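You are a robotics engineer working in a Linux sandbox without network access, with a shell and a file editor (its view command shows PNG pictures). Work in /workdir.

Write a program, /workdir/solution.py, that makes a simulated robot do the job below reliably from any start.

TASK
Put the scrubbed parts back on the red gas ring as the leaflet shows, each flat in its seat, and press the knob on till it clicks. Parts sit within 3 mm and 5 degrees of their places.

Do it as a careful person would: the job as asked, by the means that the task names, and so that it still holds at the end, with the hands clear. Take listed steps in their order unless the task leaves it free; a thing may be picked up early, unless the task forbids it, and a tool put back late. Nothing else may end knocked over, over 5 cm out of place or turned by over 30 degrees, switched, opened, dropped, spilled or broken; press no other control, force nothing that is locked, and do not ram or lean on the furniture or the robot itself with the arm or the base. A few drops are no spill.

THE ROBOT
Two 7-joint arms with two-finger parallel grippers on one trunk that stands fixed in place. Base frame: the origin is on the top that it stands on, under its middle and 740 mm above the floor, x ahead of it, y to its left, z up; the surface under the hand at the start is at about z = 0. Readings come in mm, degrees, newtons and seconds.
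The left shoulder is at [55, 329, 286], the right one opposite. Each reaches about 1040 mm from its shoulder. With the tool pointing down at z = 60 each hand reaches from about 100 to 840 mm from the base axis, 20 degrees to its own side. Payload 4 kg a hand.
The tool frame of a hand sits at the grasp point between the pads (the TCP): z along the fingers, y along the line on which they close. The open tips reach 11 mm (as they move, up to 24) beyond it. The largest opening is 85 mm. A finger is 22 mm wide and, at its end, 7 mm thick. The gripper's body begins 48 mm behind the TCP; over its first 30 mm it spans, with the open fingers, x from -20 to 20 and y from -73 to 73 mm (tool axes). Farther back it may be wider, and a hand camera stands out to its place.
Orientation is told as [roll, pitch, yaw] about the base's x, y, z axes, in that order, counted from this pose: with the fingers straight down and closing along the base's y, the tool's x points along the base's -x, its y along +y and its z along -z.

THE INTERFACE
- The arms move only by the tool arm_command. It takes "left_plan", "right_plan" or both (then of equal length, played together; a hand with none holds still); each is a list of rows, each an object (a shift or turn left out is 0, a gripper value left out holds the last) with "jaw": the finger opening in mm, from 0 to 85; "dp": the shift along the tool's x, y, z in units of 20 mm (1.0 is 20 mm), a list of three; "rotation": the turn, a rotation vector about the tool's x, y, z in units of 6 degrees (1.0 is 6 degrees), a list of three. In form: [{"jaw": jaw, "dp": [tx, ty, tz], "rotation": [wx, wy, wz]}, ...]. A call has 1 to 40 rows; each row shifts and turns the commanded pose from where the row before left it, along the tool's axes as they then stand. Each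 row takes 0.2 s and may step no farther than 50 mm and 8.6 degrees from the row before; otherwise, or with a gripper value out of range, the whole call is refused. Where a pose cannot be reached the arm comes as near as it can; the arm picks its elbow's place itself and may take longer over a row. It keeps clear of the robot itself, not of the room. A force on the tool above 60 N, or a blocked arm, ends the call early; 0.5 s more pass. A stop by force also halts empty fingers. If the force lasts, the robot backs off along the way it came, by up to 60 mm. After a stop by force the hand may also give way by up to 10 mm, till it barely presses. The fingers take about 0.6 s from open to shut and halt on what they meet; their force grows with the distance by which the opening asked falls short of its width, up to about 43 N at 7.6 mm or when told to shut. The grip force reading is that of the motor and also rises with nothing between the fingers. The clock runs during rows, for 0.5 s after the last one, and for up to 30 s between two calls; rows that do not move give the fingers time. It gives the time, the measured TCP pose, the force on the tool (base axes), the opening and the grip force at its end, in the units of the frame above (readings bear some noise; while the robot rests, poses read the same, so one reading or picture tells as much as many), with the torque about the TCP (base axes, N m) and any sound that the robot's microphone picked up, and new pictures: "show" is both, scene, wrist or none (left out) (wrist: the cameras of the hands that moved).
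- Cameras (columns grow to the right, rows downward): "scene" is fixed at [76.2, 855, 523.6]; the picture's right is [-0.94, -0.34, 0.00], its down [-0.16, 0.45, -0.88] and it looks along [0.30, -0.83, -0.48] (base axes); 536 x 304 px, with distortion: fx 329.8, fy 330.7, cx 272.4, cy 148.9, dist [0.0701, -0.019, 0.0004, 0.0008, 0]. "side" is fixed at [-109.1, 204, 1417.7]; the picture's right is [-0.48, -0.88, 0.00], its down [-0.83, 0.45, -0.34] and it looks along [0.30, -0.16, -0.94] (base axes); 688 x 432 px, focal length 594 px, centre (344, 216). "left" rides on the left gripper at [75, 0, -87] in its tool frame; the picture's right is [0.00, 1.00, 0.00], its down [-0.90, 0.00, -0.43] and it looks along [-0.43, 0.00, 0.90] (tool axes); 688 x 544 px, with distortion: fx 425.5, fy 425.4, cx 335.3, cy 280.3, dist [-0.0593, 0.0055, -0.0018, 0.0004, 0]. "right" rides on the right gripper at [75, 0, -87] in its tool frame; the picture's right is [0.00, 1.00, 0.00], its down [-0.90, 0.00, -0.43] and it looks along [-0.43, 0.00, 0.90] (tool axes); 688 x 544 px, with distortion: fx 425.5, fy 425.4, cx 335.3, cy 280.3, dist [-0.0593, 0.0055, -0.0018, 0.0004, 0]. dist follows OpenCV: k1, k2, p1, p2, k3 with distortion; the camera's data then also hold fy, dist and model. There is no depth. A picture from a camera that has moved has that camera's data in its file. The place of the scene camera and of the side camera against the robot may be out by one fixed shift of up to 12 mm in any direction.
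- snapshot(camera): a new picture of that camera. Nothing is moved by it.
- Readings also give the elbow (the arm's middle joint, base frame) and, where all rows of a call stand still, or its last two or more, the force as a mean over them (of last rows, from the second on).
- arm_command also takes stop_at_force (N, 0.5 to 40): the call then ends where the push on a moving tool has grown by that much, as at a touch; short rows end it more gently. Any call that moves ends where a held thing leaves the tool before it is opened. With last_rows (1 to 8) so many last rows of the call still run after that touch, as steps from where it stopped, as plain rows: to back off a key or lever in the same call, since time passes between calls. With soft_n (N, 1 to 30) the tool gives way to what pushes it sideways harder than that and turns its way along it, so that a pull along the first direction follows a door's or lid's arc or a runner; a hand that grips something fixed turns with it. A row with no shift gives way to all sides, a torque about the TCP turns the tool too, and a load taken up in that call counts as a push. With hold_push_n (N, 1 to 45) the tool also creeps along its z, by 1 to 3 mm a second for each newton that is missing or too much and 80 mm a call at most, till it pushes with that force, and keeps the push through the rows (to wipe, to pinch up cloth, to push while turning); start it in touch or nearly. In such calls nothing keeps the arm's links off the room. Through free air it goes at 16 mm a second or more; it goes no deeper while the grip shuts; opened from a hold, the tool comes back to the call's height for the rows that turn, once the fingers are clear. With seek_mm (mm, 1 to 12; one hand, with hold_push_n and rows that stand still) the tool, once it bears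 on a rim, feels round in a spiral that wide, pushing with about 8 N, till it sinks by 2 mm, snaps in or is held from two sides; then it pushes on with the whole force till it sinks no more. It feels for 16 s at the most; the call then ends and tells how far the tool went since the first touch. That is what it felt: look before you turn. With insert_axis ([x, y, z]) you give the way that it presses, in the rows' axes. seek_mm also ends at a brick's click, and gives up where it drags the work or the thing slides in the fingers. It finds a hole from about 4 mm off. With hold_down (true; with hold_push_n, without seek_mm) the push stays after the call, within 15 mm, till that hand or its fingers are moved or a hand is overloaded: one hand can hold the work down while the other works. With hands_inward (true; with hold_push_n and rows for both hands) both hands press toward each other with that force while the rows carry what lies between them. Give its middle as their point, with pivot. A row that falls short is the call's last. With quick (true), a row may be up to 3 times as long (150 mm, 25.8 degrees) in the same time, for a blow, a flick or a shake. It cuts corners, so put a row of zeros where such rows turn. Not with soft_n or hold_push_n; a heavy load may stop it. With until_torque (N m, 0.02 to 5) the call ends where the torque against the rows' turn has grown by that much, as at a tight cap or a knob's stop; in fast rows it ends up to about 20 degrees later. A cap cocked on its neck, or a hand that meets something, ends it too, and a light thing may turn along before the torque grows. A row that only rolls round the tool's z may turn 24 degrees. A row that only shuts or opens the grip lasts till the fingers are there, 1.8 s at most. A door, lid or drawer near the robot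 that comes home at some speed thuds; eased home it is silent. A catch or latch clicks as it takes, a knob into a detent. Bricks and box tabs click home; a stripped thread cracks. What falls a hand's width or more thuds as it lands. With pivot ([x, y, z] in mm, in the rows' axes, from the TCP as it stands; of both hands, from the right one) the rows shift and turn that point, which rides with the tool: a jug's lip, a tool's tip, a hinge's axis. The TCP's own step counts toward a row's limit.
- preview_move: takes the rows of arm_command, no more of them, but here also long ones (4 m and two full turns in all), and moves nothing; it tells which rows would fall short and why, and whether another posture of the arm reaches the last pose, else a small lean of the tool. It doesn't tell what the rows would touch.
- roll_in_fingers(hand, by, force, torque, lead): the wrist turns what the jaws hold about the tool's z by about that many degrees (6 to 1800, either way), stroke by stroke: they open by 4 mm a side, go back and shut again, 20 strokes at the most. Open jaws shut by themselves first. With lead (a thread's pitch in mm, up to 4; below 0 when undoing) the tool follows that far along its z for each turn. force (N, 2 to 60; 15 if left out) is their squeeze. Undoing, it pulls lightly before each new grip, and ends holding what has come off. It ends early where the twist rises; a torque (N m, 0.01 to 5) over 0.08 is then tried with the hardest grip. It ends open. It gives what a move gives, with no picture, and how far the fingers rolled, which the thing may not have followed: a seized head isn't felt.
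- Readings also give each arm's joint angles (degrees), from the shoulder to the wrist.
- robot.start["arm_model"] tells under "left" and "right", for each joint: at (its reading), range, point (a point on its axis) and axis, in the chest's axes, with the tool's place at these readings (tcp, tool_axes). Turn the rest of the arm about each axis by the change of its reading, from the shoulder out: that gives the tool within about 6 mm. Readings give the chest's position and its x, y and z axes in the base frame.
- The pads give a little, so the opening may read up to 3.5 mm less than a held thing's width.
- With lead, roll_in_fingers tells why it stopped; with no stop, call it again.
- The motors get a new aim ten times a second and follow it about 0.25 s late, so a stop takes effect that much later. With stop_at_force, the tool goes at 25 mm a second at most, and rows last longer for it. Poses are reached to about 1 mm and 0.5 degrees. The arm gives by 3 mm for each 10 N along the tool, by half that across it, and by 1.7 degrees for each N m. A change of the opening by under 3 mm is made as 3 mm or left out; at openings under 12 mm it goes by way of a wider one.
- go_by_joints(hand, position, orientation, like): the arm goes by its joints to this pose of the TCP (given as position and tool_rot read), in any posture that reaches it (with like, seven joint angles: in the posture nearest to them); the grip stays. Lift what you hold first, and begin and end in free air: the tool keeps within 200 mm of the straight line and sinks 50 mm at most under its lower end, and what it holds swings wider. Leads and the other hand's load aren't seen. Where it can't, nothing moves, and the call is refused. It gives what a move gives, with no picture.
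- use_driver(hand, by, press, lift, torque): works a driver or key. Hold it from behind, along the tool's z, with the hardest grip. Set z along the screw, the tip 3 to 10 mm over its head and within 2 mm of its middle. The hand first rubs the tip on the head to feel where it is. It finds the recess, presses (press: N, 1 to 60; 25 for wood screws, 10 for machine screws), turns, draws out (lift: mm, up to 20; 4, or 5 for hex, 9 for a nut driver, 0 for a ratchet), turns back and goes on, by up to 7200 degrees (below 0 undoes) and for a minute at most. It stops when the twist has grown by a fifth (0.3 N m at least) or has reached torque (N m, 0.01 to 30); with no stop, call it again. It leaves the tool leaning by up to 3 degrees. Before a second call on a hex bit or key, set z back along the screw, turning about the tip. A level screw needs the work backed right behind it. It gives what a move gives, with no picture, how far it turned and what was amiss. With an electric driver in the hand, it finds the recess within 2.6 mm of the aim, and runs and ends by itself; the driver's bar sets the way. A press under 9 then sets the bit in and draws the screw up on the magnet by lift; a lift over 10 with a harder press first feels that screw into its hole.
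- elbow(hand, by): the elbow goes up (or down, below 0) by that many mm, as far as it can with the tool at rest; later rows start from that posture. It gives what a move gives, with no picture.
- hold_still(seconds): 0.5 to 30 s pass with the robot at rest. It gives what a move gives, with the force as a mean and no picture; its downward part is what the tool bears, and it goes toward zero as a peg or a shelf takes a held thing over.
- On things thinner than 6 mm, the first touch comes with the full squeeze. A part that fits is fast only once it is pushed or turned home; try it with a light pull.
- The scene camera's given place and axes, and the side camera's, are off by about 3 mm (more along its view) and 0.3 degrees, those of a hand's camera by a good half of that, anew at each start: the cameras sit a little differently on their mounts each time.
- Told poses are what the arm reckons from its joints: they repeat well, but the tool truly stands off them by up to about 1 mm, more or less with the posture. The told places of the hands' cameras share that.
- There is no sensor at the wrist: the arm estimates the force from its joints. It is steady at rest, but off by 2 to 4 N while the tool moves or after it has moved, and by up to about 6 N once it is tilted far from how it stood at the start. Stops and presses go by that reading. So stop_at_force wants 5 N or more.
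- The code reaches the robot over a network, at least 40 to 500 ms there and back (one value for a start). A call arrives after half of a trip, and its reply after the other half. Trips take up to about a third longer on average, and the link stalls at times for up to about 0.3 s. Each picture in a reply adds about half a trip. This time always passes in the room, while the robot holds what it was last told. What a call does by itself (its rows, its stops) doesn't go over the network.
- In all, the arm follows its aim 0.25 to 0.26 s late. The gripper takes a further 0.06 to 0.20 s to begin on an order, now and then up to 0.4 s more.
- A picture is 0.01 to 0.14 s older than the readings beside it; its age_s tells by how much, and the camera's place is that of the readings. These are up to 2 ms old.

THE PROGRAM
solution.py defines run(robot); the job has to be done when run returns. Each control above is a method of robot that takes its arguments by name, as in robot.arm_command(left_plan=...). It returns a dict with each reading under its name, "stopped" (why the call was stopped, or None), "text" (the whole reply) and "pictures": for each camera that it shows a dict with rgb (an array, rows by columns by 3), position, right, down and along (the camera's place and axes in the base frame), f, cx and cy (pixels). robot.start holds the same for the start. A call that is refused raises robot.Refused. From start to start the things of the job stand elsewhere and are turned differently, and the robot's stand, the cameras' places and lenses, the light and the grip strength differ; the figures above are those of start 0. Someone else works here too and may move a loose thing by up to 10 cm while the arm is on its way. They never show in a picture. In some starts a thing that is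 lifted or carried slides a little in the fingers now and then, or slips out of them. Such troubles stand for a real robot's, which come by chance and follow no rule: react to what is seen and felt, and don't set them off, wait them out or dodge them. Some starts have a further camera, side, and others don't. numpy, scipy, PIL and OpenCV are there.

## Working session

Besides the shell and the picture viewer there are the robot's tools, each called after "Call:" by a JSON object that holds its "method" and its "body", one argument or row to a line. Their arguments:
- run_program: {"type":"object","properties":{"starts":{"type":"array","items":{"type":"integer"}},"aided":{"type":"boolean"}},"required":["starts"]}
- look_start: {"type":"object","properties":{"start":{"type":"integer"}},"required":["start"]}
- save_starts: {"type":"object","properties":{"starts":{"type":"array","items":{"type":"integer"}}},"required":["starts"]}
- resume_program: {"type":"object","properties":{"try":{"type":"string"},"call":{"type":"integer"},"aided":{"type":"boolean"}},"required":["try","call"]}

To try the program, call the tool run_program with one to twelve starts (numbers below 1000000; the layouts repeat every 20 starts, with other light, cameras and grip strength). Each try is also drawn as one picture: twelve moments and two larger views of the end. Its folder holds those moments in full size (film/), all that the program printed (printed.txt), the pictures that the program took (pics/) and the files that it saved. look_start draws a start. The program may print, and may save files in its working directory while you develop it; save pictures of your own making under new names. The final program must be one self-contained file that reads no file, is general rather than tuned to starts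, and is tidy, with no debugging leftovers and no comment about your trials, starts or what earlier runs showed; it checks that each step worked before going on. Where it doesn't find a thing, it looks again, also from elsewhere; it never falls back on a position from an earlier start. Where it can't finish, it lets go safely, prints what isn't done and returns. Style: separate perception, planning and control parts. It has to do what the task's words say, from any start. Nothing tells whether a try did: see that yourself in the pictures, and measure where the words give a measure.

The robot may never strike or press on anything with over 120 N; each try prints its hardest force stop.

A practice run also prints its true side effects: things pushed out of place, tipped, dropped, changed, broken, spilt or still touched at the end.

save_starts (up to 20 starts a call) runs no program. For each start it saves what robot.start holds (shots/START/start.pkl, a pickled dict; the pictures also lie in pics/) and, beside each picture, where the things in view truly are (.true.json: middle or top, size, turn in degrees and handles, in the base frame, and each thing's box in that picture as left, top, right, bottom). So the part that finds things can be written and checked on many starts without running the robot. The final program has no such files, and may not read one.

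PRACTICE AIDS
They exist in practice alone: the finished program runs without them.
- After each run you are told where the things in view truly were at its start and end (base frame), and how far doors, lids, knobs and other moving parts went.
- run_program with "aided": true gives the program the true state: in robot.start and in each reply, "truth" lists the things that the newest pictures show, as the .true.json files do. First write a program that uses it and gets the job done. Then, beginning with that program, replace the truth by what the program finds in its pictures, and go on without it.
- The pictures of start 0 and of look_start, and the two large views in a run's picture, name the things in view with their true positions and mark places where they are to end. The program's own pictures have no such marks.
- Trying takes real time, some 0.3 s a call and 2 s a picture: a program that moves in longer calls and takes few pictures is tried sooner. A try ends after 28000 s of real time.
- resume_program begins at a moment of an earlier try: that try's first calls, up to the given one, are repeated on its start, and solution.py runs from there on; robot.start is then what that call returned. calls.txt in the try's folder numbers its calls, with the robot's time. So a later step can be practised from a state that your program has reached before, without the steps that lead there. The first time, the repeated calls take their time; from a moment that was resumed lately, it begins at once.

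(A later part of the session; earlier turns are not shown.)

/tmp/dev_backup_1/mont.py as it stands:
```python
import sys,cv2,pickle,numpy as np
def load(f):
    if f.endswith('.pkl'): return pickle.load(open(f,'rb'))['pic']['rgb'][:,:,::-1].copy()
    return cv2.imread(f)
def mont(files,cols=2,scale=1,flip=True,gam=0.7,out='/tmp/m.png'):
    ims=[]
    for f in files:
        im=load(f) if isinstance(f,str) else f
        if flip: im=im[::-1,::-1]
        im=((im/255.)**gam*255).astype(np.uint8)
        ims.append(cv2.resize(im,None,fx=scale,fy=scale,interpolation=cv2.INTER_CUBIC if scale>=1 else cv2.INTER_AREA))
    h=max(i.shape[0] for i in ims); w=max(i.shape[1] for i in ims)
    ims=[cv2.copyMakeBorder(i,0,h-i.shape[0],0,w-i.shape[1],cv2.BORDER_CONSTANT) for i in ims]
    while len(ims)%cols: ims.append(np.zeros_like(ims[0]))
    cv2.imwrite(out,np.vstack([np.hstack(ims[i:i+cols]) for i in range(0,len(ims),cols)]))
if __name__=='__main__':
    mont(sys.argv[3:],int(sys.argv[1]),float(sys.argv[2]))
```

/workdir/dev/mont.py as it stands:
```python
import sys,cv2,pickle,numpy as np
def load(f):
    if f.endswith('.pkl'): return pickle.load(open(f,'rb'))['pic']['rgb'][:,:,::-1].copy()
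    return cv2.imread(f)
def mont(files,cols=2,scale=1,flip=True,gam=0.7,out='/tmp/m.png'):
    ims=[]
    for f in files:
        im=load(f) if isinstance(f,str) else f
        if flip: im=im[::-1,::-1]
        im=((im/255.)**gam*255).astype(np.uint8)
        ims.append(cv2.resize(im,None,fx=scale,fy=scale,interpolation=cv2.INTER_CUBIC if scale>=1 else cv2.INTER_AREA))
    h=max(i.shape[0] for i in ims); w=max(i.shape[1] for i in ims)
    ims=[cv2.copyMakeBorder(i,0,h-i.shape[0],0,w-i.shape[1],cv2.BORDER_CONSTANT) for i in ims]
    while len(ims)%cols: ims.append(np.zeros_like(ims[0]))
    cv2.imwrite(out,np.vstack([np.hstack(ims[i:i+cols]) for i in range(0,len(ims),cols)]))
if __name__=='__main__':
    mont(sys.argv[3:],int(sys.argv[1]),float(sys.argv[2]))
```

View /workdir/runs/019_start103/film.png

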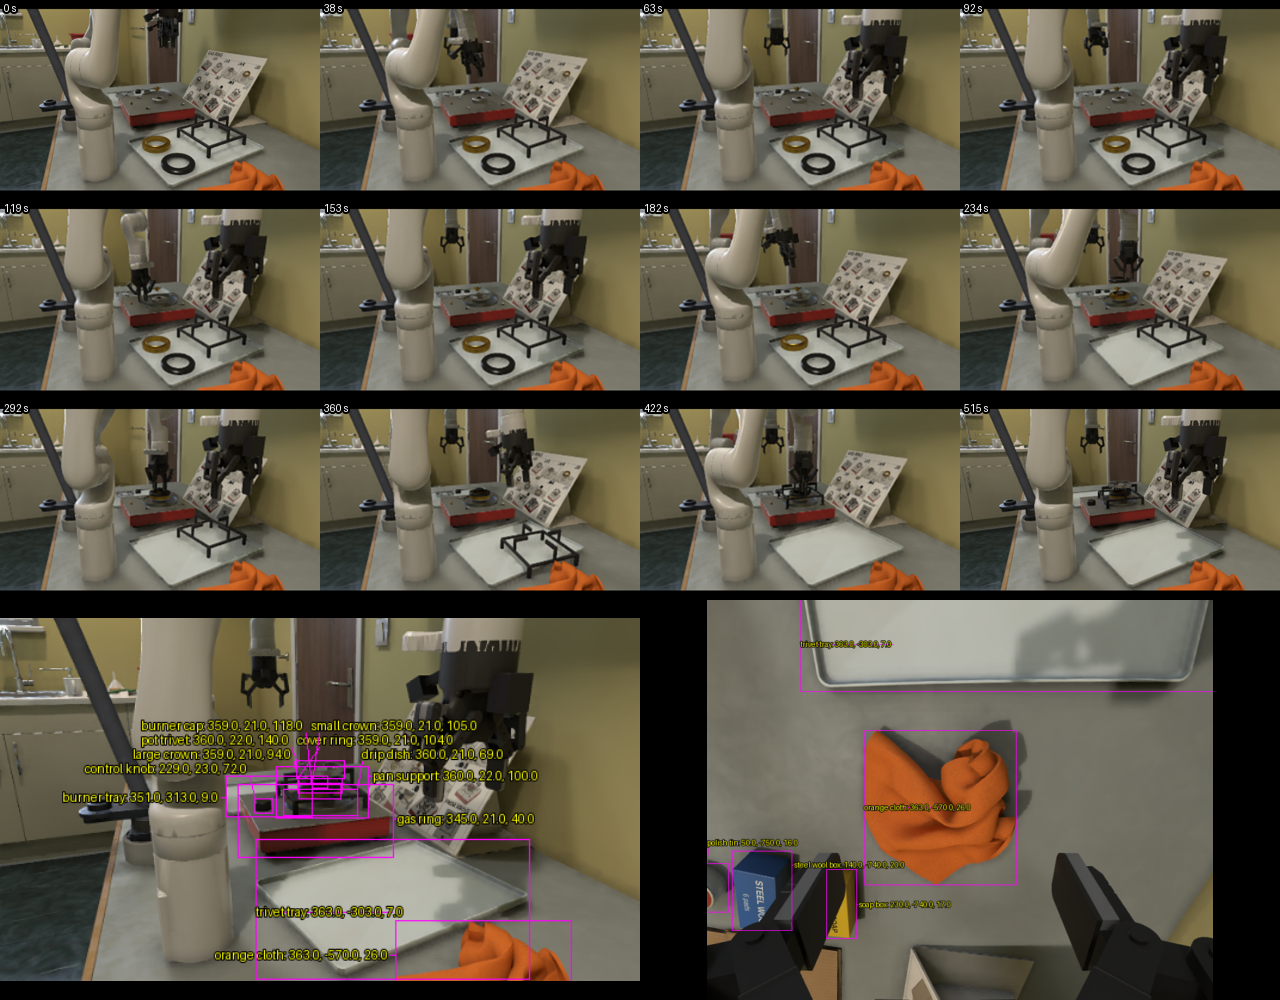

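```bash
cd /workdir; cat dev/t23.py dev/t24.py dev/t16.py; for s in 37 42 43; do echo "=== $s"; grep -n "==\|PRINT\|FOUND\|PLAN" runs/018_start$s/log.txt | tail -14 | cut -c1-200; grep "\[view" runs/018_start$s/log.txt | tail -8; done
```

```text
from lib import *
import sys
ims=[]
for a in sys.argv[1:]:
    v=loadview('/workdir/runs/'+a+'.pkl'); im=np.clip(v.raw/np.percentile(v.raw,99),0,1)**.7*255
    ims.append(np.ascontiguousarray(im[::-1,::-1,::-1].astype(np.uint8)))
while len(ims)%2: ims.append(ims[0]*0)
cv2.imwrite('/tmp/m.png', np.vstack([np.hstack(ims[i:i+2]) for i in range(0,len(ims),2)]))
from lib import *
import sys
def crop(f, name='control knob', r=30, size=300):
    v=loadview('/workdir/runs/'+f+'.pkl'); tr=v.d['truth']; tr=tr['things'] if isinstance(tr,dict) else tr
    t=[x for x in tr if x['name']==name][0]
    c=v.project(np.array([t['centre']]))[0]; k=v.focal[0]/np.linalg.norm(v.camera[:3,3]-t['centre'])*r
    M=np.array([[-size/2/k,0,size/2+c[0]*size/2/k],[0,-size/2/k,size/2+c[1]*size/2/k]])
    im=np.clip(v.raw/np.percentile(v.raw,99),0,1)**.45*255
    im=cv2.warpAffine(im[:,:,::-1].astype(np.uint8),M,(size,size),flags=cv2.INTER_CUBIC)
    cv2.putText(im,f"{f[4:]} t{t['tilt']} y{t['yaw']:.0f}",(3,14),0,.45,(0,0,255),1); return im
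if __name__=='__main__':
    ims=[crop(a) for a in sys.argv[1:]]
    while len(ims)%5: ims.append(ims[0]*0)
    cv2.imwrite('/tmp/m.png', np.vstack([np.hstack(ims[i:i+5]) for i in range(0,len(ims),5)]))
from lib import *
def scene_of(v):
    st=v.d['state']; sc=Scene(); sc.ring=st['ring']; sc.trays=st['trays']; sc.stands=st.get('stands',[])
    sc.loose={KINDS[n]:p for n,p in st['loose'].items()}; sc.seated={KINDS[n]:p for n,p in st['seated'].items()}
    return sc
if __name__=='__main__':
    vs=[loadview(f'../runs/008_start4/v{n:03d}.pkl') for n in (49,50)]
    sc=scene_of(vs[0]); t=time.time()
    f0=Scene.fit_part
    def loud(s,k,g,sp,v):
        f=f0(s,k,g,sp,v); print('  ',k.name,round(f.score,2),round(f.proof,2),desc(g),'->',desc(f.place)); return f
    Scene.fit_part=loud
    sc.find_fallen(COVER,vs,np.array([378,24,62.]),130); print(time.time()-t,desc(sc.loose[COVER]))
    t=time.time(); p=plan_pick(COVER,sc,HANDS,[],True); print(time.time()-t,p.hand.name,desc(sc.loose[COVER]@p.take),tool_yaw(sc.loose[COVER]@p.take),p.opening)
=== 37
504:== lower pan support
515:== release pan support
523:== install pot trivet
524:PLAN pot trivet left part [235.24 417.98   3.43] yaw 0.18 tilt 0.05 tool yaw 90 slant 3 lean 3 open 20.0 True 0.3s
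536:== lift pot trivet
544:== lower pot trivet
555:== release pot trivet
563:== install control knob
564:PLAN control knob left part [323.13 448.29   3.45] yaw 0.12 tilt 0.27 tool yaw 145 slant 0 lean 0 open 47.0 True 0.5s
579:PRINT Setback: INJECTED drop of control knob at 0.57 tilt 12
580:== set_down
582:== search control knob
1016:PRINT Stopped: the control knob wasn't found
1017:PRINT Not done: control knob
  [view 123 right t=856.8 cpu=244] TRUE control knob [242.0, 191.0, 19.0] tilt 120
  [view 124 right t=861.2 cpu=244] TRUE control knob [242.0, 191.0, 19.0] tilt 120
  [view 125 right t=885.6 cpu=263] TRUE control knob [242.0, 191.0, 19.0] tilt 120
  [view 126 right t=890.0 cpu=263] TRUE control knob [242.0, 191.0, 19.0] tilt 120
  [view 127 right t=893.4 cpu=263] TRUE control knob [242.0, 191.0, 19.0] tilt 120
  [view 128 right t=905.3 cpu=269] TRUE control knob [242.0, 191.0, 19.0] tilt 120
  [view 129 right t=909.4 cpu=269] TRUE control knob [242.0, 191.0, 19.0] tilt 120
  [view 130 right t=914.0 cpu=269] TRUE control knob [242.0, 191.0, 19.0] tilt 120
=== 42
269:== release small crown
277:== install burner cap
278:PLAN burner cap left part [409.58 502.59   3.33] yaw -3.62 tilt 0.02 tool yaw 116 slant 0 lean 0 open 50.0 True 0.1s
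293:PRINT Setback: INJECTED drop of burner cap at 0.99 tilt 5
294:== set_down
296:== search burner cap
522:FOUND burner cap [562. 234.  21.] tilt 97; true ([395.0, 94.0, 117.0], 27)
523:== inspect
548:== install burner cap
549:PLAN burner cap NONE True
550:== put_aside burner cap
551:PLAN burner cap NONE False
552:PRINT Stopped: the burner cap can't be gripped
553:PRINT Not done: burner cap, pan support, pot trivet, control knob
  [view 57 right t=307.6 cpu=57] TRUE burner cap [395.0, 94.0, 117.0] tilt 27
  [view 58 right t=311.4 cpu=57] TRUE burner cap [395.0, 94.0, 117.0] tilt 27
  [view 59 left t=349.2 cpu=93] TRUE burner cap [395.0, 94.0, 117.0] tilt 27
  [view 60 left t=352.8 cpu=94] TRUE burner cap [395.0, 94.0, 117.0] tilt 27
  [view 61 left t=356.7 cpu=94] TRUE burner cap [395.0, 94.0, 117.0] tilt 27
  [view 62 left t=392.6 cpu=128] TRUE burner cap [395.0, 94.0, 117.0] tilt 27
  [view 63 left t=396.6 cpu=128] TRUE burner cap [395.0, 94.0, 117.0] tilt 27
  [view 64 left t=400.2 cpu=128] TRUE burner cap [395.0, 94.0, 117.0] tilt 27
=== 43
110:== release drip dish
118:== install burner base
119:PLAN burner base left part [253.58 250.04   4.11] yaw 1.79 tilt 0.17 tool yaw 17 slant 10 lean 10 open 41.0 True 0.1s
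134:PRINT Setback: INJECTED drop of burner base at 0.05 tilt 14
135:== set_down
137:== search burner base
160:FOUND burner base [231. 246.  39.] tilt 46; true ([231.0, 246.0, 39.0], 46)
161:== inspect
176:== install burner base
177:PLAN burner base NONE True
178:== put_aside burner base
179:PLAN burner base NONE False
180:PRINT Stopped: the burner base can't be gripped
181:PRINT Not done: burner base, large crown, cover ring, small crown, burner cap, pan support, pot trivet, control knob
  [view 23 left t=134.7 cpu=17] TRUE burner base [252.0, 250.0, 22.0] tilt 0
  [view 24 left t=136.4 cpu=17] TRUE burner base [252.0, 250.0, 22.0] tilt 0
  [view 25 left t=151.2 cpu=17] TRUE burner base [231.0, 246.0, 39.0] tilt 46
  [view 26 left t=155.6 cpu=17] TRUE burner base [231.0, 246.0, 39.0] tilt 46
  [view 27 left t=159.0 cpu=18] TRUE burner base [231.0, 246.0, 39.0] tilt 46
  [view 28 left t=192.2 cpu=45] TRUE burner base [231.0, 246.0, 39.0] tilt 46
  [view 29 left t=196.2 cpu=45] TRUE burner base [231.0, 246.0, 39.0] tilt 46
  [view 30 left t=200.2 cpu=45] TRUE burner base [231.0, 246.0, 39.0] tilt 46
```

```bash
cd /workdir; awk 'NR>=582 && NR<=680' runs/018_start37/log.txt | grep -v "^  \[[lr] " | cut -c1-170 | head -70; sed -n 296,340p runs/018_start42/log.txt | grep -v "^  \[[lr] " | cut -c1-170
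```

```text
== search control knob
  [view 98 left t=543.7 cpu=41] TRUE control knob [242.0, 191.0, 19.0] tilt 120
  [view 99 left t=548.2 cpu=41] TRUE control knob [242.0, 191.0, 19.0] tilt 120
  [view 100 left t=551.9 cpu=41] TRUE control knob [242.0, 191.0, 19.0] tilt 120
    fit control knob 0.41 0.34 9 [222.08 291.31   4.34] yaw 0.04 tilt 5.85 [-1.61  3.27 -3.66  5.5  -2.01  0.04]
    fit control knob 0.4 0.36 8 [224.31 292.3    5.18] yaw -0.26 tilt 8.22 [2.23 0.99 0.84 1.23 6.75 0.05]
    fit control knob 0.38 0.33 4 [223.45 289.4   21.57] yaw 86.91 tilt 170.65 [ 0.34  0.03 -0.37  0.65  2.87  0.01]
    fit control knob 0.41 0.38 9 [223.07 289.25  21.23] yaw 53.60 tilt 162.32 [-0.62  1.21 -1.42  8.79  0.68  0.39]
    fit control knob 0.41 0.38 10 [223.17 289.04  21.32] yaw 57.81 tilt 159.64 [ 0.1  -0.21  0.09  2.63 -0.84  0.04]
    fit control knob 0.45 0.33 7 [226.32 293.54   9.77] yaw 0.30 tilt 0.22 [-1.36  5.5  -1.92 -6.07 10.16  0.29]
    fit control knob 0.46 0.36 9 [226.27 293.39   9.39] yaw 0.30 tilt 5.02 [-0.05 -0.15 -0.39 -4.95  0.7  -0.01]
    fit control knob 0.47 0.42 18 [227.3  291.16   5.67] yaw -1.63 tilt 22.44 [-0.39  3.12 -1.86 11.98  1.65  0.78]
    fit control knob 0.5 0.4 16 [227.28 293.3    7.72] yaw -0.94 tilt 21.20 [-0.02  2.14  2.05 -6.18  1.   -0.48]
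    fit control knob 0.41 0.35 7 [228.57 291.71  22.13] yaw -14.67 tilt 146.77 [ 0.88  3.67 -2.27  6.5   6.27 -0.21]
    fit control knob 0.39 0.31 4 [228.42 291.7   22.55] yaw -10.87 tilt 148.65 [-0.14 -0.02  0.42 -1.72 -1.29  0.2 ]
    fit control knob 0.37 0.32 2 [229.11 287.95  27.15] yaw -10.05 tilt 138.63 [ 0.03 -0.16 -0.15  0.63  0.34 -0.12]
    fit control knob 0.45 0.4 15 [226.78 295.25   5.65] yaw 0.02 tilt 31.16 [-0.91  3.21 -5.32 -6.    3.28 -0.04]
    fit control knob 0.44 0.39 14 [226.78 295.41   5.47] yaw 0.05 tilt 30.62 [ 0.    0.17 -0.18 -0.62  0.01 -0.05]
    fit control knob 0.39 0.33 4 [229.15 287.92  27.34] yaw -10.67 tilt 137.13 [-0.16 -0.18  0.02 -0.07 -1.57 -0.39]
    fit control knob 0.38 0.36 5 [227.14 291.22  17.66] yaw 2.04 tilt 51.06 [-0.15  0.02  0.77  1.43  1.13  1.06]
    fit control knob 0.41 0.19 10 [174.22 335.23  93.09] yaw 0.98 tilt 108.79 [-1.47  3.19  2.46  0.26 -1.21  0.62]
    fit control knob 0.51 0.44 25 [228.08 282.85  17.12] yaw -5.10 tilt 109.46 [ 0.39  2.81 -5.44  1.08 -0.87 -3.28]
    fit control knob 0.53 0.46 28 [227.93 283.1   16.84] yaw -5.66 tilt 110.25 [-0.15  0.25 -0.28 -0.64 -0.47 -0.35]
    fit control knob 0.41 0.25 12 [152.92 274.91  90.  ] yaw 1.37 tilt 108.18 [-2.77  2.87 -0.64  0.36 -1.82  0.89]
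    fit control knob 0.56 0.47 34 [220.38 297.54  10.65] yaw 0.28 tilt 72.72 [-3.31  1.49 -6.15  2.28  1.49  0.37]
    fit control knob 0.55 0.47 33 [220.26 297.73  10.18] yaw 0.67 tilt 73.13 [-0.12  0.2  -0.48  0.26  0.36  0.53]
    fit control knob 0.56 0.26 41 [148.69 353.96  19.33] yaw 0.64 tilt 70.95 [-2.99  1.92 -5.33  0.36 -0.95  0.89]
    fit control knob 0.5 0.23 31 [149.39 291.88  17.32] yaw 0.33 tilt 70.71 [-2.3  -4.16 -3.34  0.18 -0.71  0.45]
    fit control knob 0.42 0.25 13 [149.87 285.52  18.32] yaw 0.26 tilt 71.33 [-1.82  1.48 -2.34  0.16 -1.33  0.37]
    fit control knob 0.41 0.35 6 [216.45 298.56  15.4 ] yaw -3.11 tilt 85.64 [ 0.57  0.38 -0.21 -0.9  -0.72 -3.79]
    fit control knob 0.5 0.43 25 [228.39 282.47  16.79] yaw -3.03 tilt 106.61 [  0.7    2.43  -1.04 -14.44  -8.22  -2.67]
    fit control knob 0.53 0.45 28 [228.18 282.87  16.81] yaw -3.98 tilt 108.73 [-0.21  0.39  0.01 -1.79 -1.16 -0.64]
  [view 101 left t=587.0 cpu=73] TRUE control knob [242.0, 191.0, 19.0] tilt 120
  [view 102 left t=591.6 cpu=73] TRUE control knob [242.0, 191.0, 19.0] tilt 120
  [view 103 left t=594.9 cpu=73] TRUE control knob [242.0, 191.0, 19.0] tilt 120
    fit control knob 0.37 0.31 3 [221.88 291.01   5.86] yaw 0.04 tilt 16.19 [ 0.66  0.55 -0.42  0.96 -3.21  0.01]
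    fit control knob 0.47 0.35 14 [216.29 296.04  17.56] yaw -160.00 tilt 175.79 [-5.71  6.04 -2.44  0.73 -4.14  0.03]
    fit control knob 0.44 0.33 10 [215.72 296.83  17.29] yaw 175.71 tilt 175.25 [-0.57  0.79 -0.28 -0.91 -0.61 -0.  ]
    fit control knob 0.37 0.32 4 [221.03 290.81  21.48] yaw 31.07 tilt 158.20 [-4.54 -0.46  0.87  4.21  4.12 -0.12]
    fit control knob 0.43 0.36 10 [221.66 291.43   4.8 ] yaw -0.25 tilt 10.38 [-4.34  1.43  1.1   2.85  0.5  -0.01]
    fit control knob 0.42 0.35 10 [221.62 291.64   4.95] yaw -0.68 tilt 10.08 [-0.04  0.21  0.15  5.66  0.1   0.05]
    fit control knob 0.44 0.36 10 [221.71 290.65   5.33] yaw -0.55 tilt 25.34 [-4.29  4.65 -2.23  2.71 -3.63  0.46]
    fit control knob 0.43 0.36 9 [221.73 290.42   5.49] yaw -0.27 tilt 27.54 [ 0.02 -0.23  0.16 -2.9  -0.15 -0.17]
    fit control knob 0.38 0.32 3 [223.52 288.4   23.01] yaw -55.37 tilt 146.02 [-0.93 -0.69  1.95  1.19 -3.48 -0.76]
    fit control knob 0.37 0.32 3 [223.56 288.04  23.9 ] yaw -31.47 tilt 145.71 [-0.4  -0.19  0.65  0.61 -1.14 -0.27]
    fit control knob 0.43 0.35 9 [220.11 297.53   7.6 ] yaw -0.08 tilt 37.17 [-5.89  3.53 -3.4  -0.87  1.63  0.49]
    fit control knob 0.46 0.37 13 [219.67 297.66   7.67] yaw -0.14 tilt 38.28 [-0.43  0.13  0.07  1.04  1.19  0.32]
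    fit control knob 0.51 0.43 24 [228.97 284.13  16.24] yaw 0.64 tilt 109.96 [-1.03  2.13 -6.33 -0.05  0.16  0.4 ]
    fit control knob 0.52 0.43 25 [229.02 284.33  15.89] yaw 1.50 tilt 110.10 [ 0.05  0.2  -0.35 -0.24  0.12  0.54]
    fit control knob 0.75 0.26 8 [287.55 151.91  46.99] yaw 1.16 tilt 109.20 [ 1.55 -2.09 -3.61  0.8   0.3   0.74]
    fit control knob 0.48 0.39 18 [220.5  297.8   18.24] yaw 0.87 tilt 74.98 [-1.5   3.8   1.43  4.07  2.91  1.18]
    fit control knob 0.39 0.3 4 [220.44 297.87  17.64] yaw 2.54 tilt 73.59 [-0.06  0.08 -0.6  -1.5  -0.23  2.13]
    fit control knob 0.41 0.34 7 [215.26 298.55  14.65] yaw 0.75 tilt 84.00 [-2.74  4.55 -3.23 -5.24 -2.93  0.87]
    fit control knob 0.4 0.34 6 [215.24 298.8   14.4 ] yaw 0.52 tilt 84.18 [-0.01  0.25 -0.25  0.17  0.07 -0.25]
    fit control knob 0.53 0.24 6 [281.62 146.12  46.12] yaw -1.52 tilt 90.62 [-0.38  0.12  0.26  0.62  0.   -1.51]
  [view 104 left t=630.7 cpu=107] TRUE control knob [242.0, 191.0, 19.0] tilt 120
  [view 105 left t=634.8 cpu=107] TRUE control knob [242.0, 191.0, 19.0] tilt 120
  [view 106 left t=639.3 cpu=107] TRUE control knob [242.0, 191.0, 19.0] tilt 120
    fit control knob 0.43 0.36 16 [571.38 186.22 103.98] yaw -0.01 tilt 8.27 [ 3.38  0.22 -4.02  2.    8.02 -0.01]
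    fit control knob 0.44 0.39 18 [573.2  187.45 102.41] yaw -0.08 tilt 2.08 [ 1.82  1.24 -1.57 -2.85 -6.13  0.02]
    fit control knob 0.4 0.37 11 [558.07 192.06  97.03] yaw 0.03 tilt 5.48 [-1.93  2.06  5.03 -5.47 -0.42  0.03]
    fit control knob 0.42 0.39 16 [556.62 191.66  97.85] yaw 0.06 tilt 5.82 [-1.45 -0.4   0.82 -0.35  0.61 -0.  ]
    fit control knob 0.4 0.37 10 [573.19 187.28  93.22] yaw 0.00 tilt 5.67 [ 1.19 -2.72  5.22  4.48 -3.48  0.  ]
    fit control knob 0.4 0.37 10 [573.08 187.31  93.19] yaw -0.01 tilt 5.41 [-0.12  0.03 -0.03 -0.07  0.33 -0.  ]
    fit control knob 0.42 0.38 16 [512.05 187.54  47.62] yaw 0.01 tilt 3.07 [ 0.05 -2.46  3.62 -3.07 -0.08  0.01]
    fit control knob 0.42 0.38 15 [512.11 187.36  47.54] yaw 0.02 tilt 4.21 [ 0.06 -0.18 -0.08 -1.13  0.46  0.  ]
    fit control knob 0.43 0.38 18 [559.8  183.27 131.4 ] yaw -116.03 tilt 175.16 [-4.2  -2.73  3.4  -2.57  4.11 -0.  ]
    fit control knob 0.46 0.43 23 [559.18 182.24 131.31] yaw 152.38 tilt 176.89 [-0.63 -1.03 -0.09  3.31 -1.09  0.  ]
    fit control knob 0.42 0.37 15 [563.13 187.37 107.02] yaw 28.26 tilt 177.64 [ 3.13  1.37 -0.98  2.29  0.58  0.01]
    fit control knob 0.45 0.38 21 [565.72 188.66 104.51] yaw 72.52 tilt 175.69 [ 2.59  1.29 -2.51  1.19  1.98  0.  ]
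== search burner cap
  [view 53 left t=258.9 cpu=24] TRUE burner cap [395.0, 94.0, 117.0] tilt 27
  [view 54 left t=262.8 cpu=24] TRUE burner cap [395.0, 94.0, 117.0] tilt 27
  [view 55 left t=266.4 cpu=24] TRUE burner cap [395.0, 94.0, 117.0] tilt 27
    fit burner cap 0.4 0.32 6 [395.54  96.53 112.52] yaw -0.11 tilt 13.34 [ 0.1   0.95 -1.11  3.39  0.99 -0.03]
    fit burner cap 0.44 0.34 16 [531.27  46.48 100.3 ] yaw 0.00 tilt 2.36 [ 2.32  1.78 -3.7  -2.31  0.52  0.  ]
    fit burner cap 0.47 0.36 20 [530.22  47.53  99.81] yaw -0.10 tilt 7.91 [-1.05  1.05 -0.49 -4.34 -4.81  0.02]
    fit burner cap 0.46 0.35 20 [527.48  49.   109.36] yaw 95.40 tilt 173.20 [-1.47  4.3  -0.64 -4.58 -5.03 -0.02]
    fit burner cap 0.47 0.36 23 [527.42  48.91 109.45] yaw 81.37 tilt 171.91 [-0.06 -0.09  0.09 -1.56 -0.24  0.  ]
    fit burner cap 0.4 0.32 10 [523.19  43.83  98.94] yaw 28.11 tilt 173.43 [-1.77 -0.87  0.94  6.37  1.59  0.04]
    fit burner cap 0.4 0.31 9 [523.15  43.83  98.95] yaw 37.09 tilt 173.93 [-0.04 -0.    0.01 -0.61  0.34  0.  ]
    fit burner cap 0.43 0.32 12 [531.9   28.11 120.96] yaw -86.33 tilt 176.44 [ 2.94 -0.59 -0.42 -9.4  -2.44 -0.07]
    fit burner cap 0.44 0.33 14 [531.7   28.22 121.06] yaw -98.88 tilt 176.45 [-0.2   0.11  0.1  -0.29 -0.26 -0.  ]
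    fit burner cap 0.42 0.34 14 [522.59  45.91  99.53] yaw 41.30 tilt 159.82 [ 1.64 -2.78 -1.86 -6.9  -7.13  0.01]
    fit burner cap 0.43 0.34 15 [522.46  45.98  99.58] yaw 37.01 tilt 159.07 [-0.13  0.07  0.05 -0.96  0.48 -0.03]
    fit burner cap 0.39 0.32 9 [509.08  44.79 121.8 ] yaw 102.76 tilt 157.76 [ 0.12  0.07 -0.1   0.99  0.38  0.03]
    fit burner cap 0.35 0.31 -1 [396.19  96.   112.35] yaw -1.13 tilt 11.98 [-0.03  0.72 -0.22  3.23 -0.03  0.02]
    fit burner cap 0.46 0.35 17 [526.76  47.66 101.64] yaw 0.40 tilt 18.52 [ 1.81  2.96 -2.41  0.44  7.28 -0.02]
    fit burner cap 0.46 0.35 17 [526.82  47.67 101.6 ] yaw 0.43 tilt 18.35 [ 0.06  0.01 -0.04  0.3  -0.08 -0.01]
    fit burner cap 0.33 0.32 -5 [512.77 190.77  89.34] yaw 0.57 tilt 28.70 [ 0.04  0.1  -0.17  0.36  0.19 -0.03]
    fit burner cap 0.48 0.36 20 [529.25  46.12  96.65] yaw -0.16 tilt 21.86 [ 0.29  1.42  0.43 -0.09 -3.37  0.09]
    fit burner cap 0.47 0.36 19 [529.36  46.09  96.51] yaw -0.15 tilt 21.62 [ 0.11 -0.03 -0.14  0.16 -0.19 -0.  ]
    fit burner cap 0.32 0.31 -5 [396.04  93.78 115.29] yaw -0.46 tilt 16.33 [-0.07 -0.12  0.34 -0.12  1.84 -0.04]
    fit burner cap 0.4 0.32 9 [524.01  28.17 124.77] yaw -2.26 tilt 157.16 [-0.94 -0.53  0.39 -2.17 -0.45 -0.05]
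    fit burner cap 0.39 0.31 7 [523.92  28.09 124.89] yaw -3.89 tilt 157.85 [-0.09 -0.08  0.12 -0.7  -0.3  -0.02]
    fit burner cap 0.42 0.33 12 [531.32  48.14 106.16] yaw 14.62 tilt 135.02 [ 2.37 -0.55 -0.48  7.93 -3.09  1.7 ]
    fit burner cap 0.41 0.33 12 [531.16  48.02 106.55] yaw 17.43 tilt 135.15 [-0.17 -0.12  0.39  0.69  0.69  0.47]
    fit burner cap 0.36 0.33 2 [535.07 199.98  63.17] yaw -20.78 tilt 139.09 [ 0.16 -0.08 -0.24  0.46  0.09 -0.1 ]
    fit burner cap 0.32 0.32 -6 [518.74 195.34  78.66] yaw 0.51 tilt 33.38 [-0.04 -0.1   0.09 -0.31 -0.62 -0.05]
    fit burner cap 0.38 0.33 6 [524.59 202.47  60.13] yaw 0.58 tilt 36.99 [-0.05 -0.02  0.05  0.36 -0.2  -0.11]
    fit burner cap 0.49 0.23 22 [276.98 242.62 110.15] yaw -6.82 tilt 138.81 [-3.98  1.92  1.86 -1.97 10.87 -1.44]
    fit burner cap 0.33 0.31 -5 [520.32 191.86  84.93] yaw -0.49 tilt 43.23 [-0.14 -0.09  0.35 -0.21 -0.41 -0.02]
    fit burner cap 0.78 0.25 9 [437.83 179.06  45.8 ] yaw 1.39 tilt 107.42 [ 0.87  2.36 -3.19 -2.41  0.98  0.93]
    fit burner cap 0.59 0.24 6 [333.4  148.15  48.13] yaw -3.17 tilt 105.98 [ 0.44 -0.55 -0.93 -2.76 -3.04 -2.09]
    fit burner cap 0.45 0.29 7 [435.15 166.92  73.28] yaw 2.26 tilt 107.33 [ 2.19 -1.78  4.29 -2.6   0.83  1.5 ]
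    fit burner cap 0.34 0.31 -2 [518.17 110.02 121.9 ] yaw -0.74 tilt 80.16 [ 0.1  -0.02 -0.18 -0.   -0.26 -0.  ]
```

```bash
cd /workdir/dev; python3 t23.py 018_start37/v098 018_start37/v100 018_start42/v053 018_start42/v055; cp /tmp/m.png /tmp/m1.png; python3 t23.py 018_start43/v025 018_start43/v026; cp /tmp/m.png /tmp/m2.png; cat lib.py
```

```text
import pickle, glob, json, time, os
for _f in sorted(glob.glob('/workdir/dev/p[0-9]_*.py')): exec(compile(open(_f).read(), _f, 'exec'))
from mont import mont
np.set_printoptions(precision=2, suppress=True, linewidth=200)
def oldview(f, opening=85, mount=np.eye(4)):
    d = pickle.load(open(f, 'rb')); v = View(d['pic'], pose(d['p'], d['R']), opening, mount); v.raw = d['pic']['rgb']; return v
def draw(v, bodies, others=(), zoom=2, pad=25, full=False, size=None):
    im = np.clip(v.rgb / np.percentile(v.rgb, 99), 0, 1) ** .7 * 255
    im = cv2.resize(im[:, :, ::-1].astype(np.uint8), None, fx=zoom, fy=zoom, interpolation=cv2.INTER_CUBIC); allp = []
    for b in bodies:
        P, T, W = v.edges_of(*b, [*others, *(o for o in bodies if o is not b)])
        if not len(P): continue
        uv = v.project(P); off, cl = v.edges_across(uv, v.normals(P, T), 4); q = (cl * np.exp(-.5 * (off / .9) ** 2)).max(1); allp.append(uv)
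        for (x, y), k in zip((uv + .5) * zoom - .5, q): cv2.circle(im, (int(x * 16), int(y * 16)), 16, (0, 255, 0) if k > .4 else (0, 0, 255), -1, cv2.LINE_AA, 4)
    if allp and not full:
        a = np.concatenate(allp); lo = np.maximum(a.min(0) - pad, 0).astype(int) * zoom; hi = (a.max(0) + pad).astype(int) * zoom; im = im[lo[1]:hi[1], lo[0]:hi[0]]
    if size: k = size / max(im.shape[:2]); im = cv2.resize(im, None, fx=k, fy=k, interpolation=cv2.INTER_AREA if k < 1 else cv2.INTER_CUBIC)
    return np.ascontiguousarray(im[::-1, ::-1])
def desc(T): return f"{T[:3,3]} yaw {yaw_of(T):.2f} tilt {tilt_of(T):.2f}"
def loadview(f, mount=None):
    d = pickle.load(open(f, 'rb')); pic = dict(d['pic']); pic['rgb'] = cv2.imdecode(pic['rgb'], 1)
    v = View(pic, d['tool'], d['opening'], d['mount'] if mount is None else mount); v.d = d; v.raw = pic['rgb']; return v
def truths(v):
    t = v.d['truth']; t = t['things'] if isinstance(t, dict) else t
    T = {x['name']: upright(*x['centre'][:2], x['foot_top_z'][0], x['yaw'] + 90) for x in t if 'size' in x and 'yaw' in x}
    if 'gas ring' in T: T['gas ring'] = T['gas ring'] @ upright(14, 0, 0)
    return T
def log(*a): print(*a)
class FakeHand:
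    def __init__(s,n): s.name=n; s.side=1 if n=='left' else -1; s.shoulder=np.array([60,330*s.side,286.])
HANDS=[FakeHand('right'),FakeHand('left')]
KINDS={k.name:k for k in LEAFLET_ORDER}
def truescene(s):
    T={}
    for f in glob.glob(f'/workdir/shots/{s}/pics/*.true.json'):
        for t in json.load(open(f))['things']:
            if 'size' in t: T[t['name']]=upright(*t['centre'][:2],t['foot_top_z'][0],t['yaw']+90)
    sc=Scene(); sc.ring=T['gas ring']@upright(14,0,0); sc.trays=[T[n] for n in T if 'tray' in n]; sc.loose={k:T[k.name] for k in LEAFLET_ORDER if k.name in T}
    return sc
```

View /tmp/m1.png

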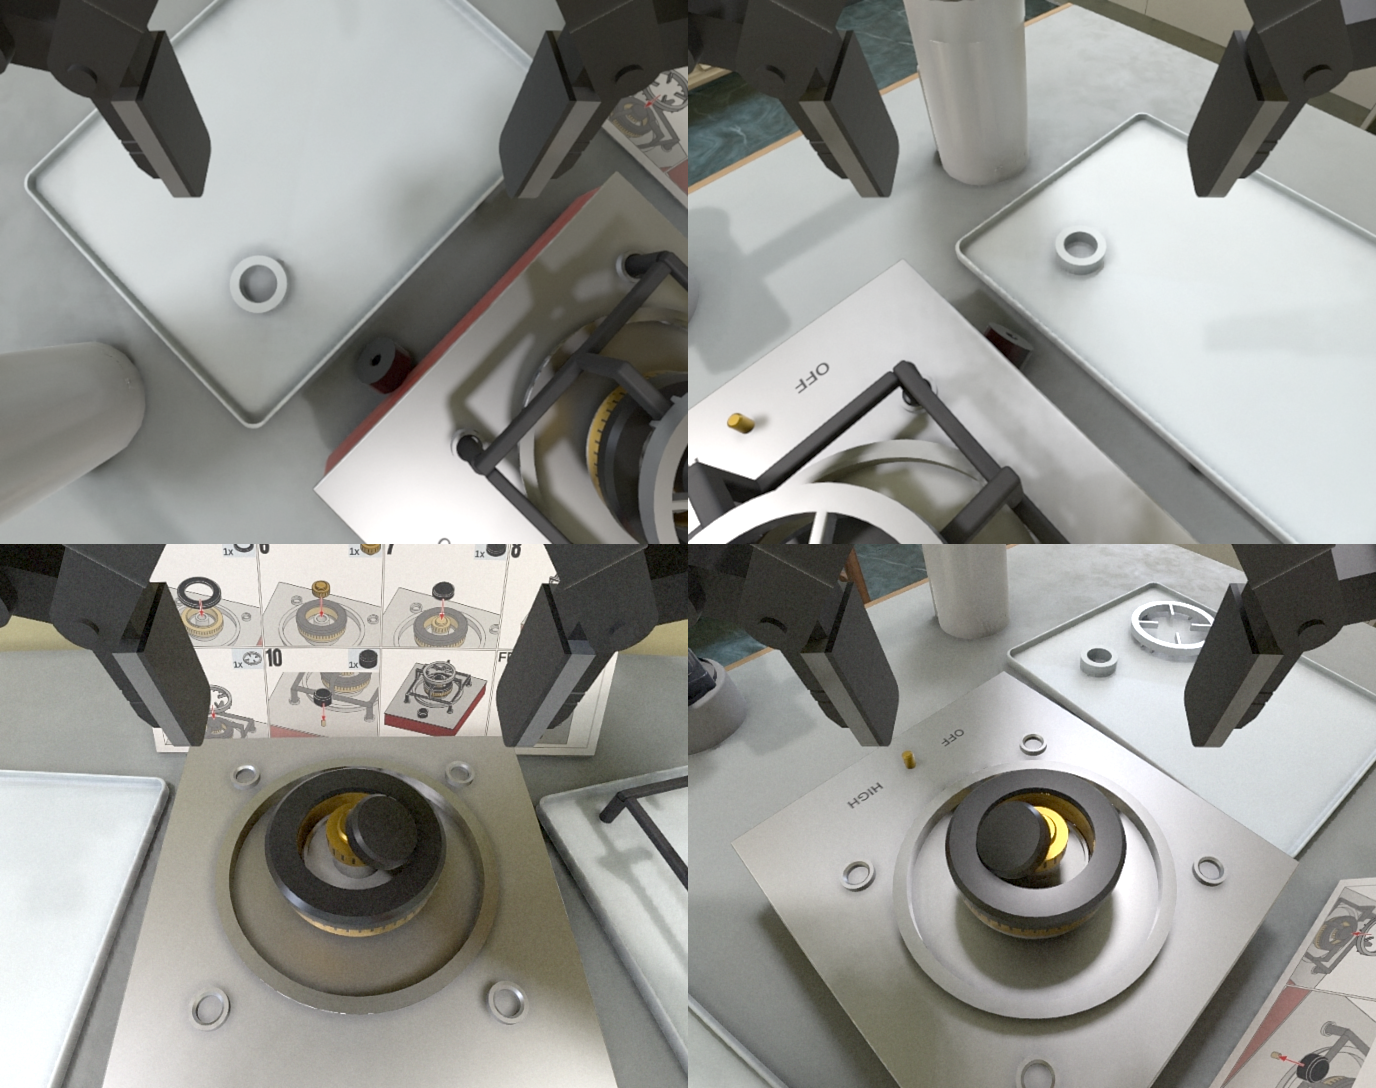

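View /tmp/m2.png

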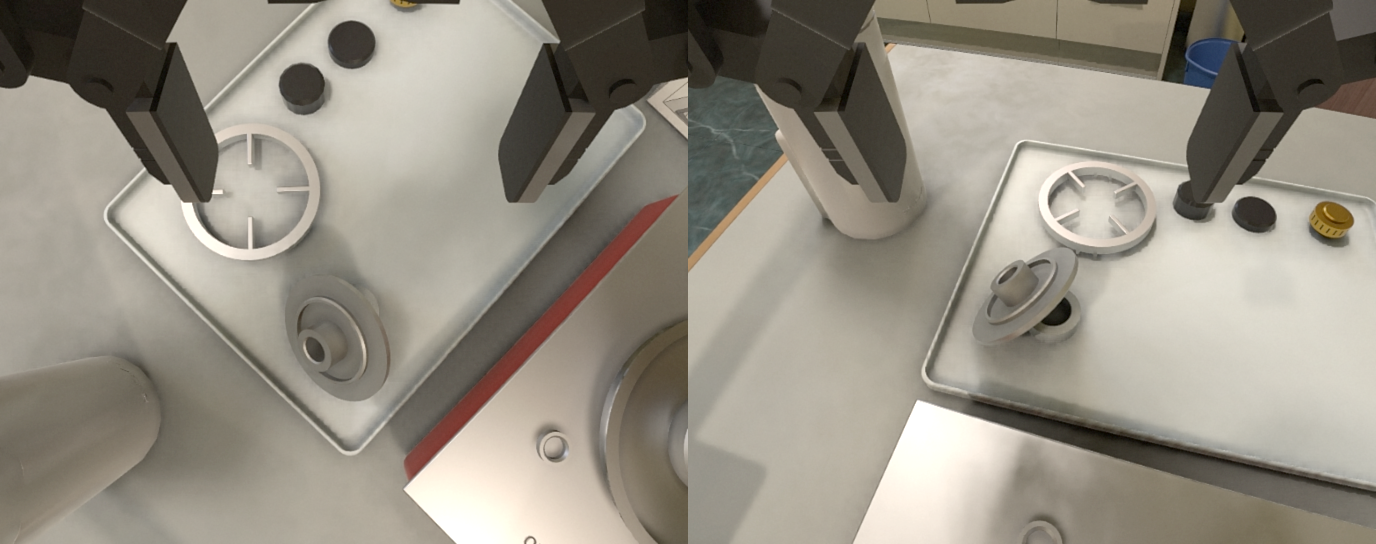

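```bash
cd /workdir; for f in runs/*/log.txt; do awk -v f=$f '/^== /{last=$0} /PRINT.*left the tool/{print f, last; want=1} want&&/FOUND/{print "     ", $0; want=0}' $f; done | cut -c1-170
```

```text
runs/010_start14/log.txt == install drip dish
runs/010_start16/log.txt == install drip dish
runs/010_start16/log.txt == install drip dish
runs/010_start16/log.txt == install drip dish
runs/011_start12/log.txt == install burner base
runs/011_start16/log.txt == install small crown
runs/013_start22/log.txt == install drip dish
      FOUND drip dish [388. 404.  11.] tilt 0; true ([387.0, 404.0, 11.0], 0)
runs/013_start22/log.txt == install cover ring
      FOUND cover ring [ 282. -156.    9.] tilt 1; true ([281.0, -156.0, 9.0], 0)
runs/013_start22/log.txt == install burner cap
      FOUND burner cap [ 367. -148.    8.] tilt 1; true ([366.0, -148.0, 9.0], 0)
runs/013_start22/log.txt == install small crown
      FOUND small crown [394. 369.  16.] tilt 0; true ([394.0, 368.0, 17.0], 0)
runs/013_start25/log.txt == install large crown
      FOUND large crown [ 316. -132.   45.] tilt 63; true ([317.0, -133.0, 46.0], 63)
runs/013_start26/log.txt == install burner cap
      FOUND burner cap [389. 296.   9.] tilt 1; true ([388.0, 295.0, 9.0], 0)
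runs/016_start22/log.txt == lift pot trivet
runs/016_start25/log.txt == lift pan support
runs/017_start28/log.txt == lift large crown
      FOUND large crown [ 266. -273.   13.] tilt 0; true ([266.0, -273.0, 13.0], 0)
runs/017_start30/log.txt == lift small crown
      FOUND small crown [432. 312.  17.] tilt 44; true ([432.0, 312.0, 18.0], 44)
runs/017_start35/log.txt == lift burner base
      FOUND burner base [398.  19.  83.] tilt 0; true ([398.0, 19.0, 84.0], 0)
runs/018_start38/log.txt == lift drip dish
      FOUND drip dish [358. 391.  11.] tilt 0; true ([357.0, 391.0, 11.0], 0)
```

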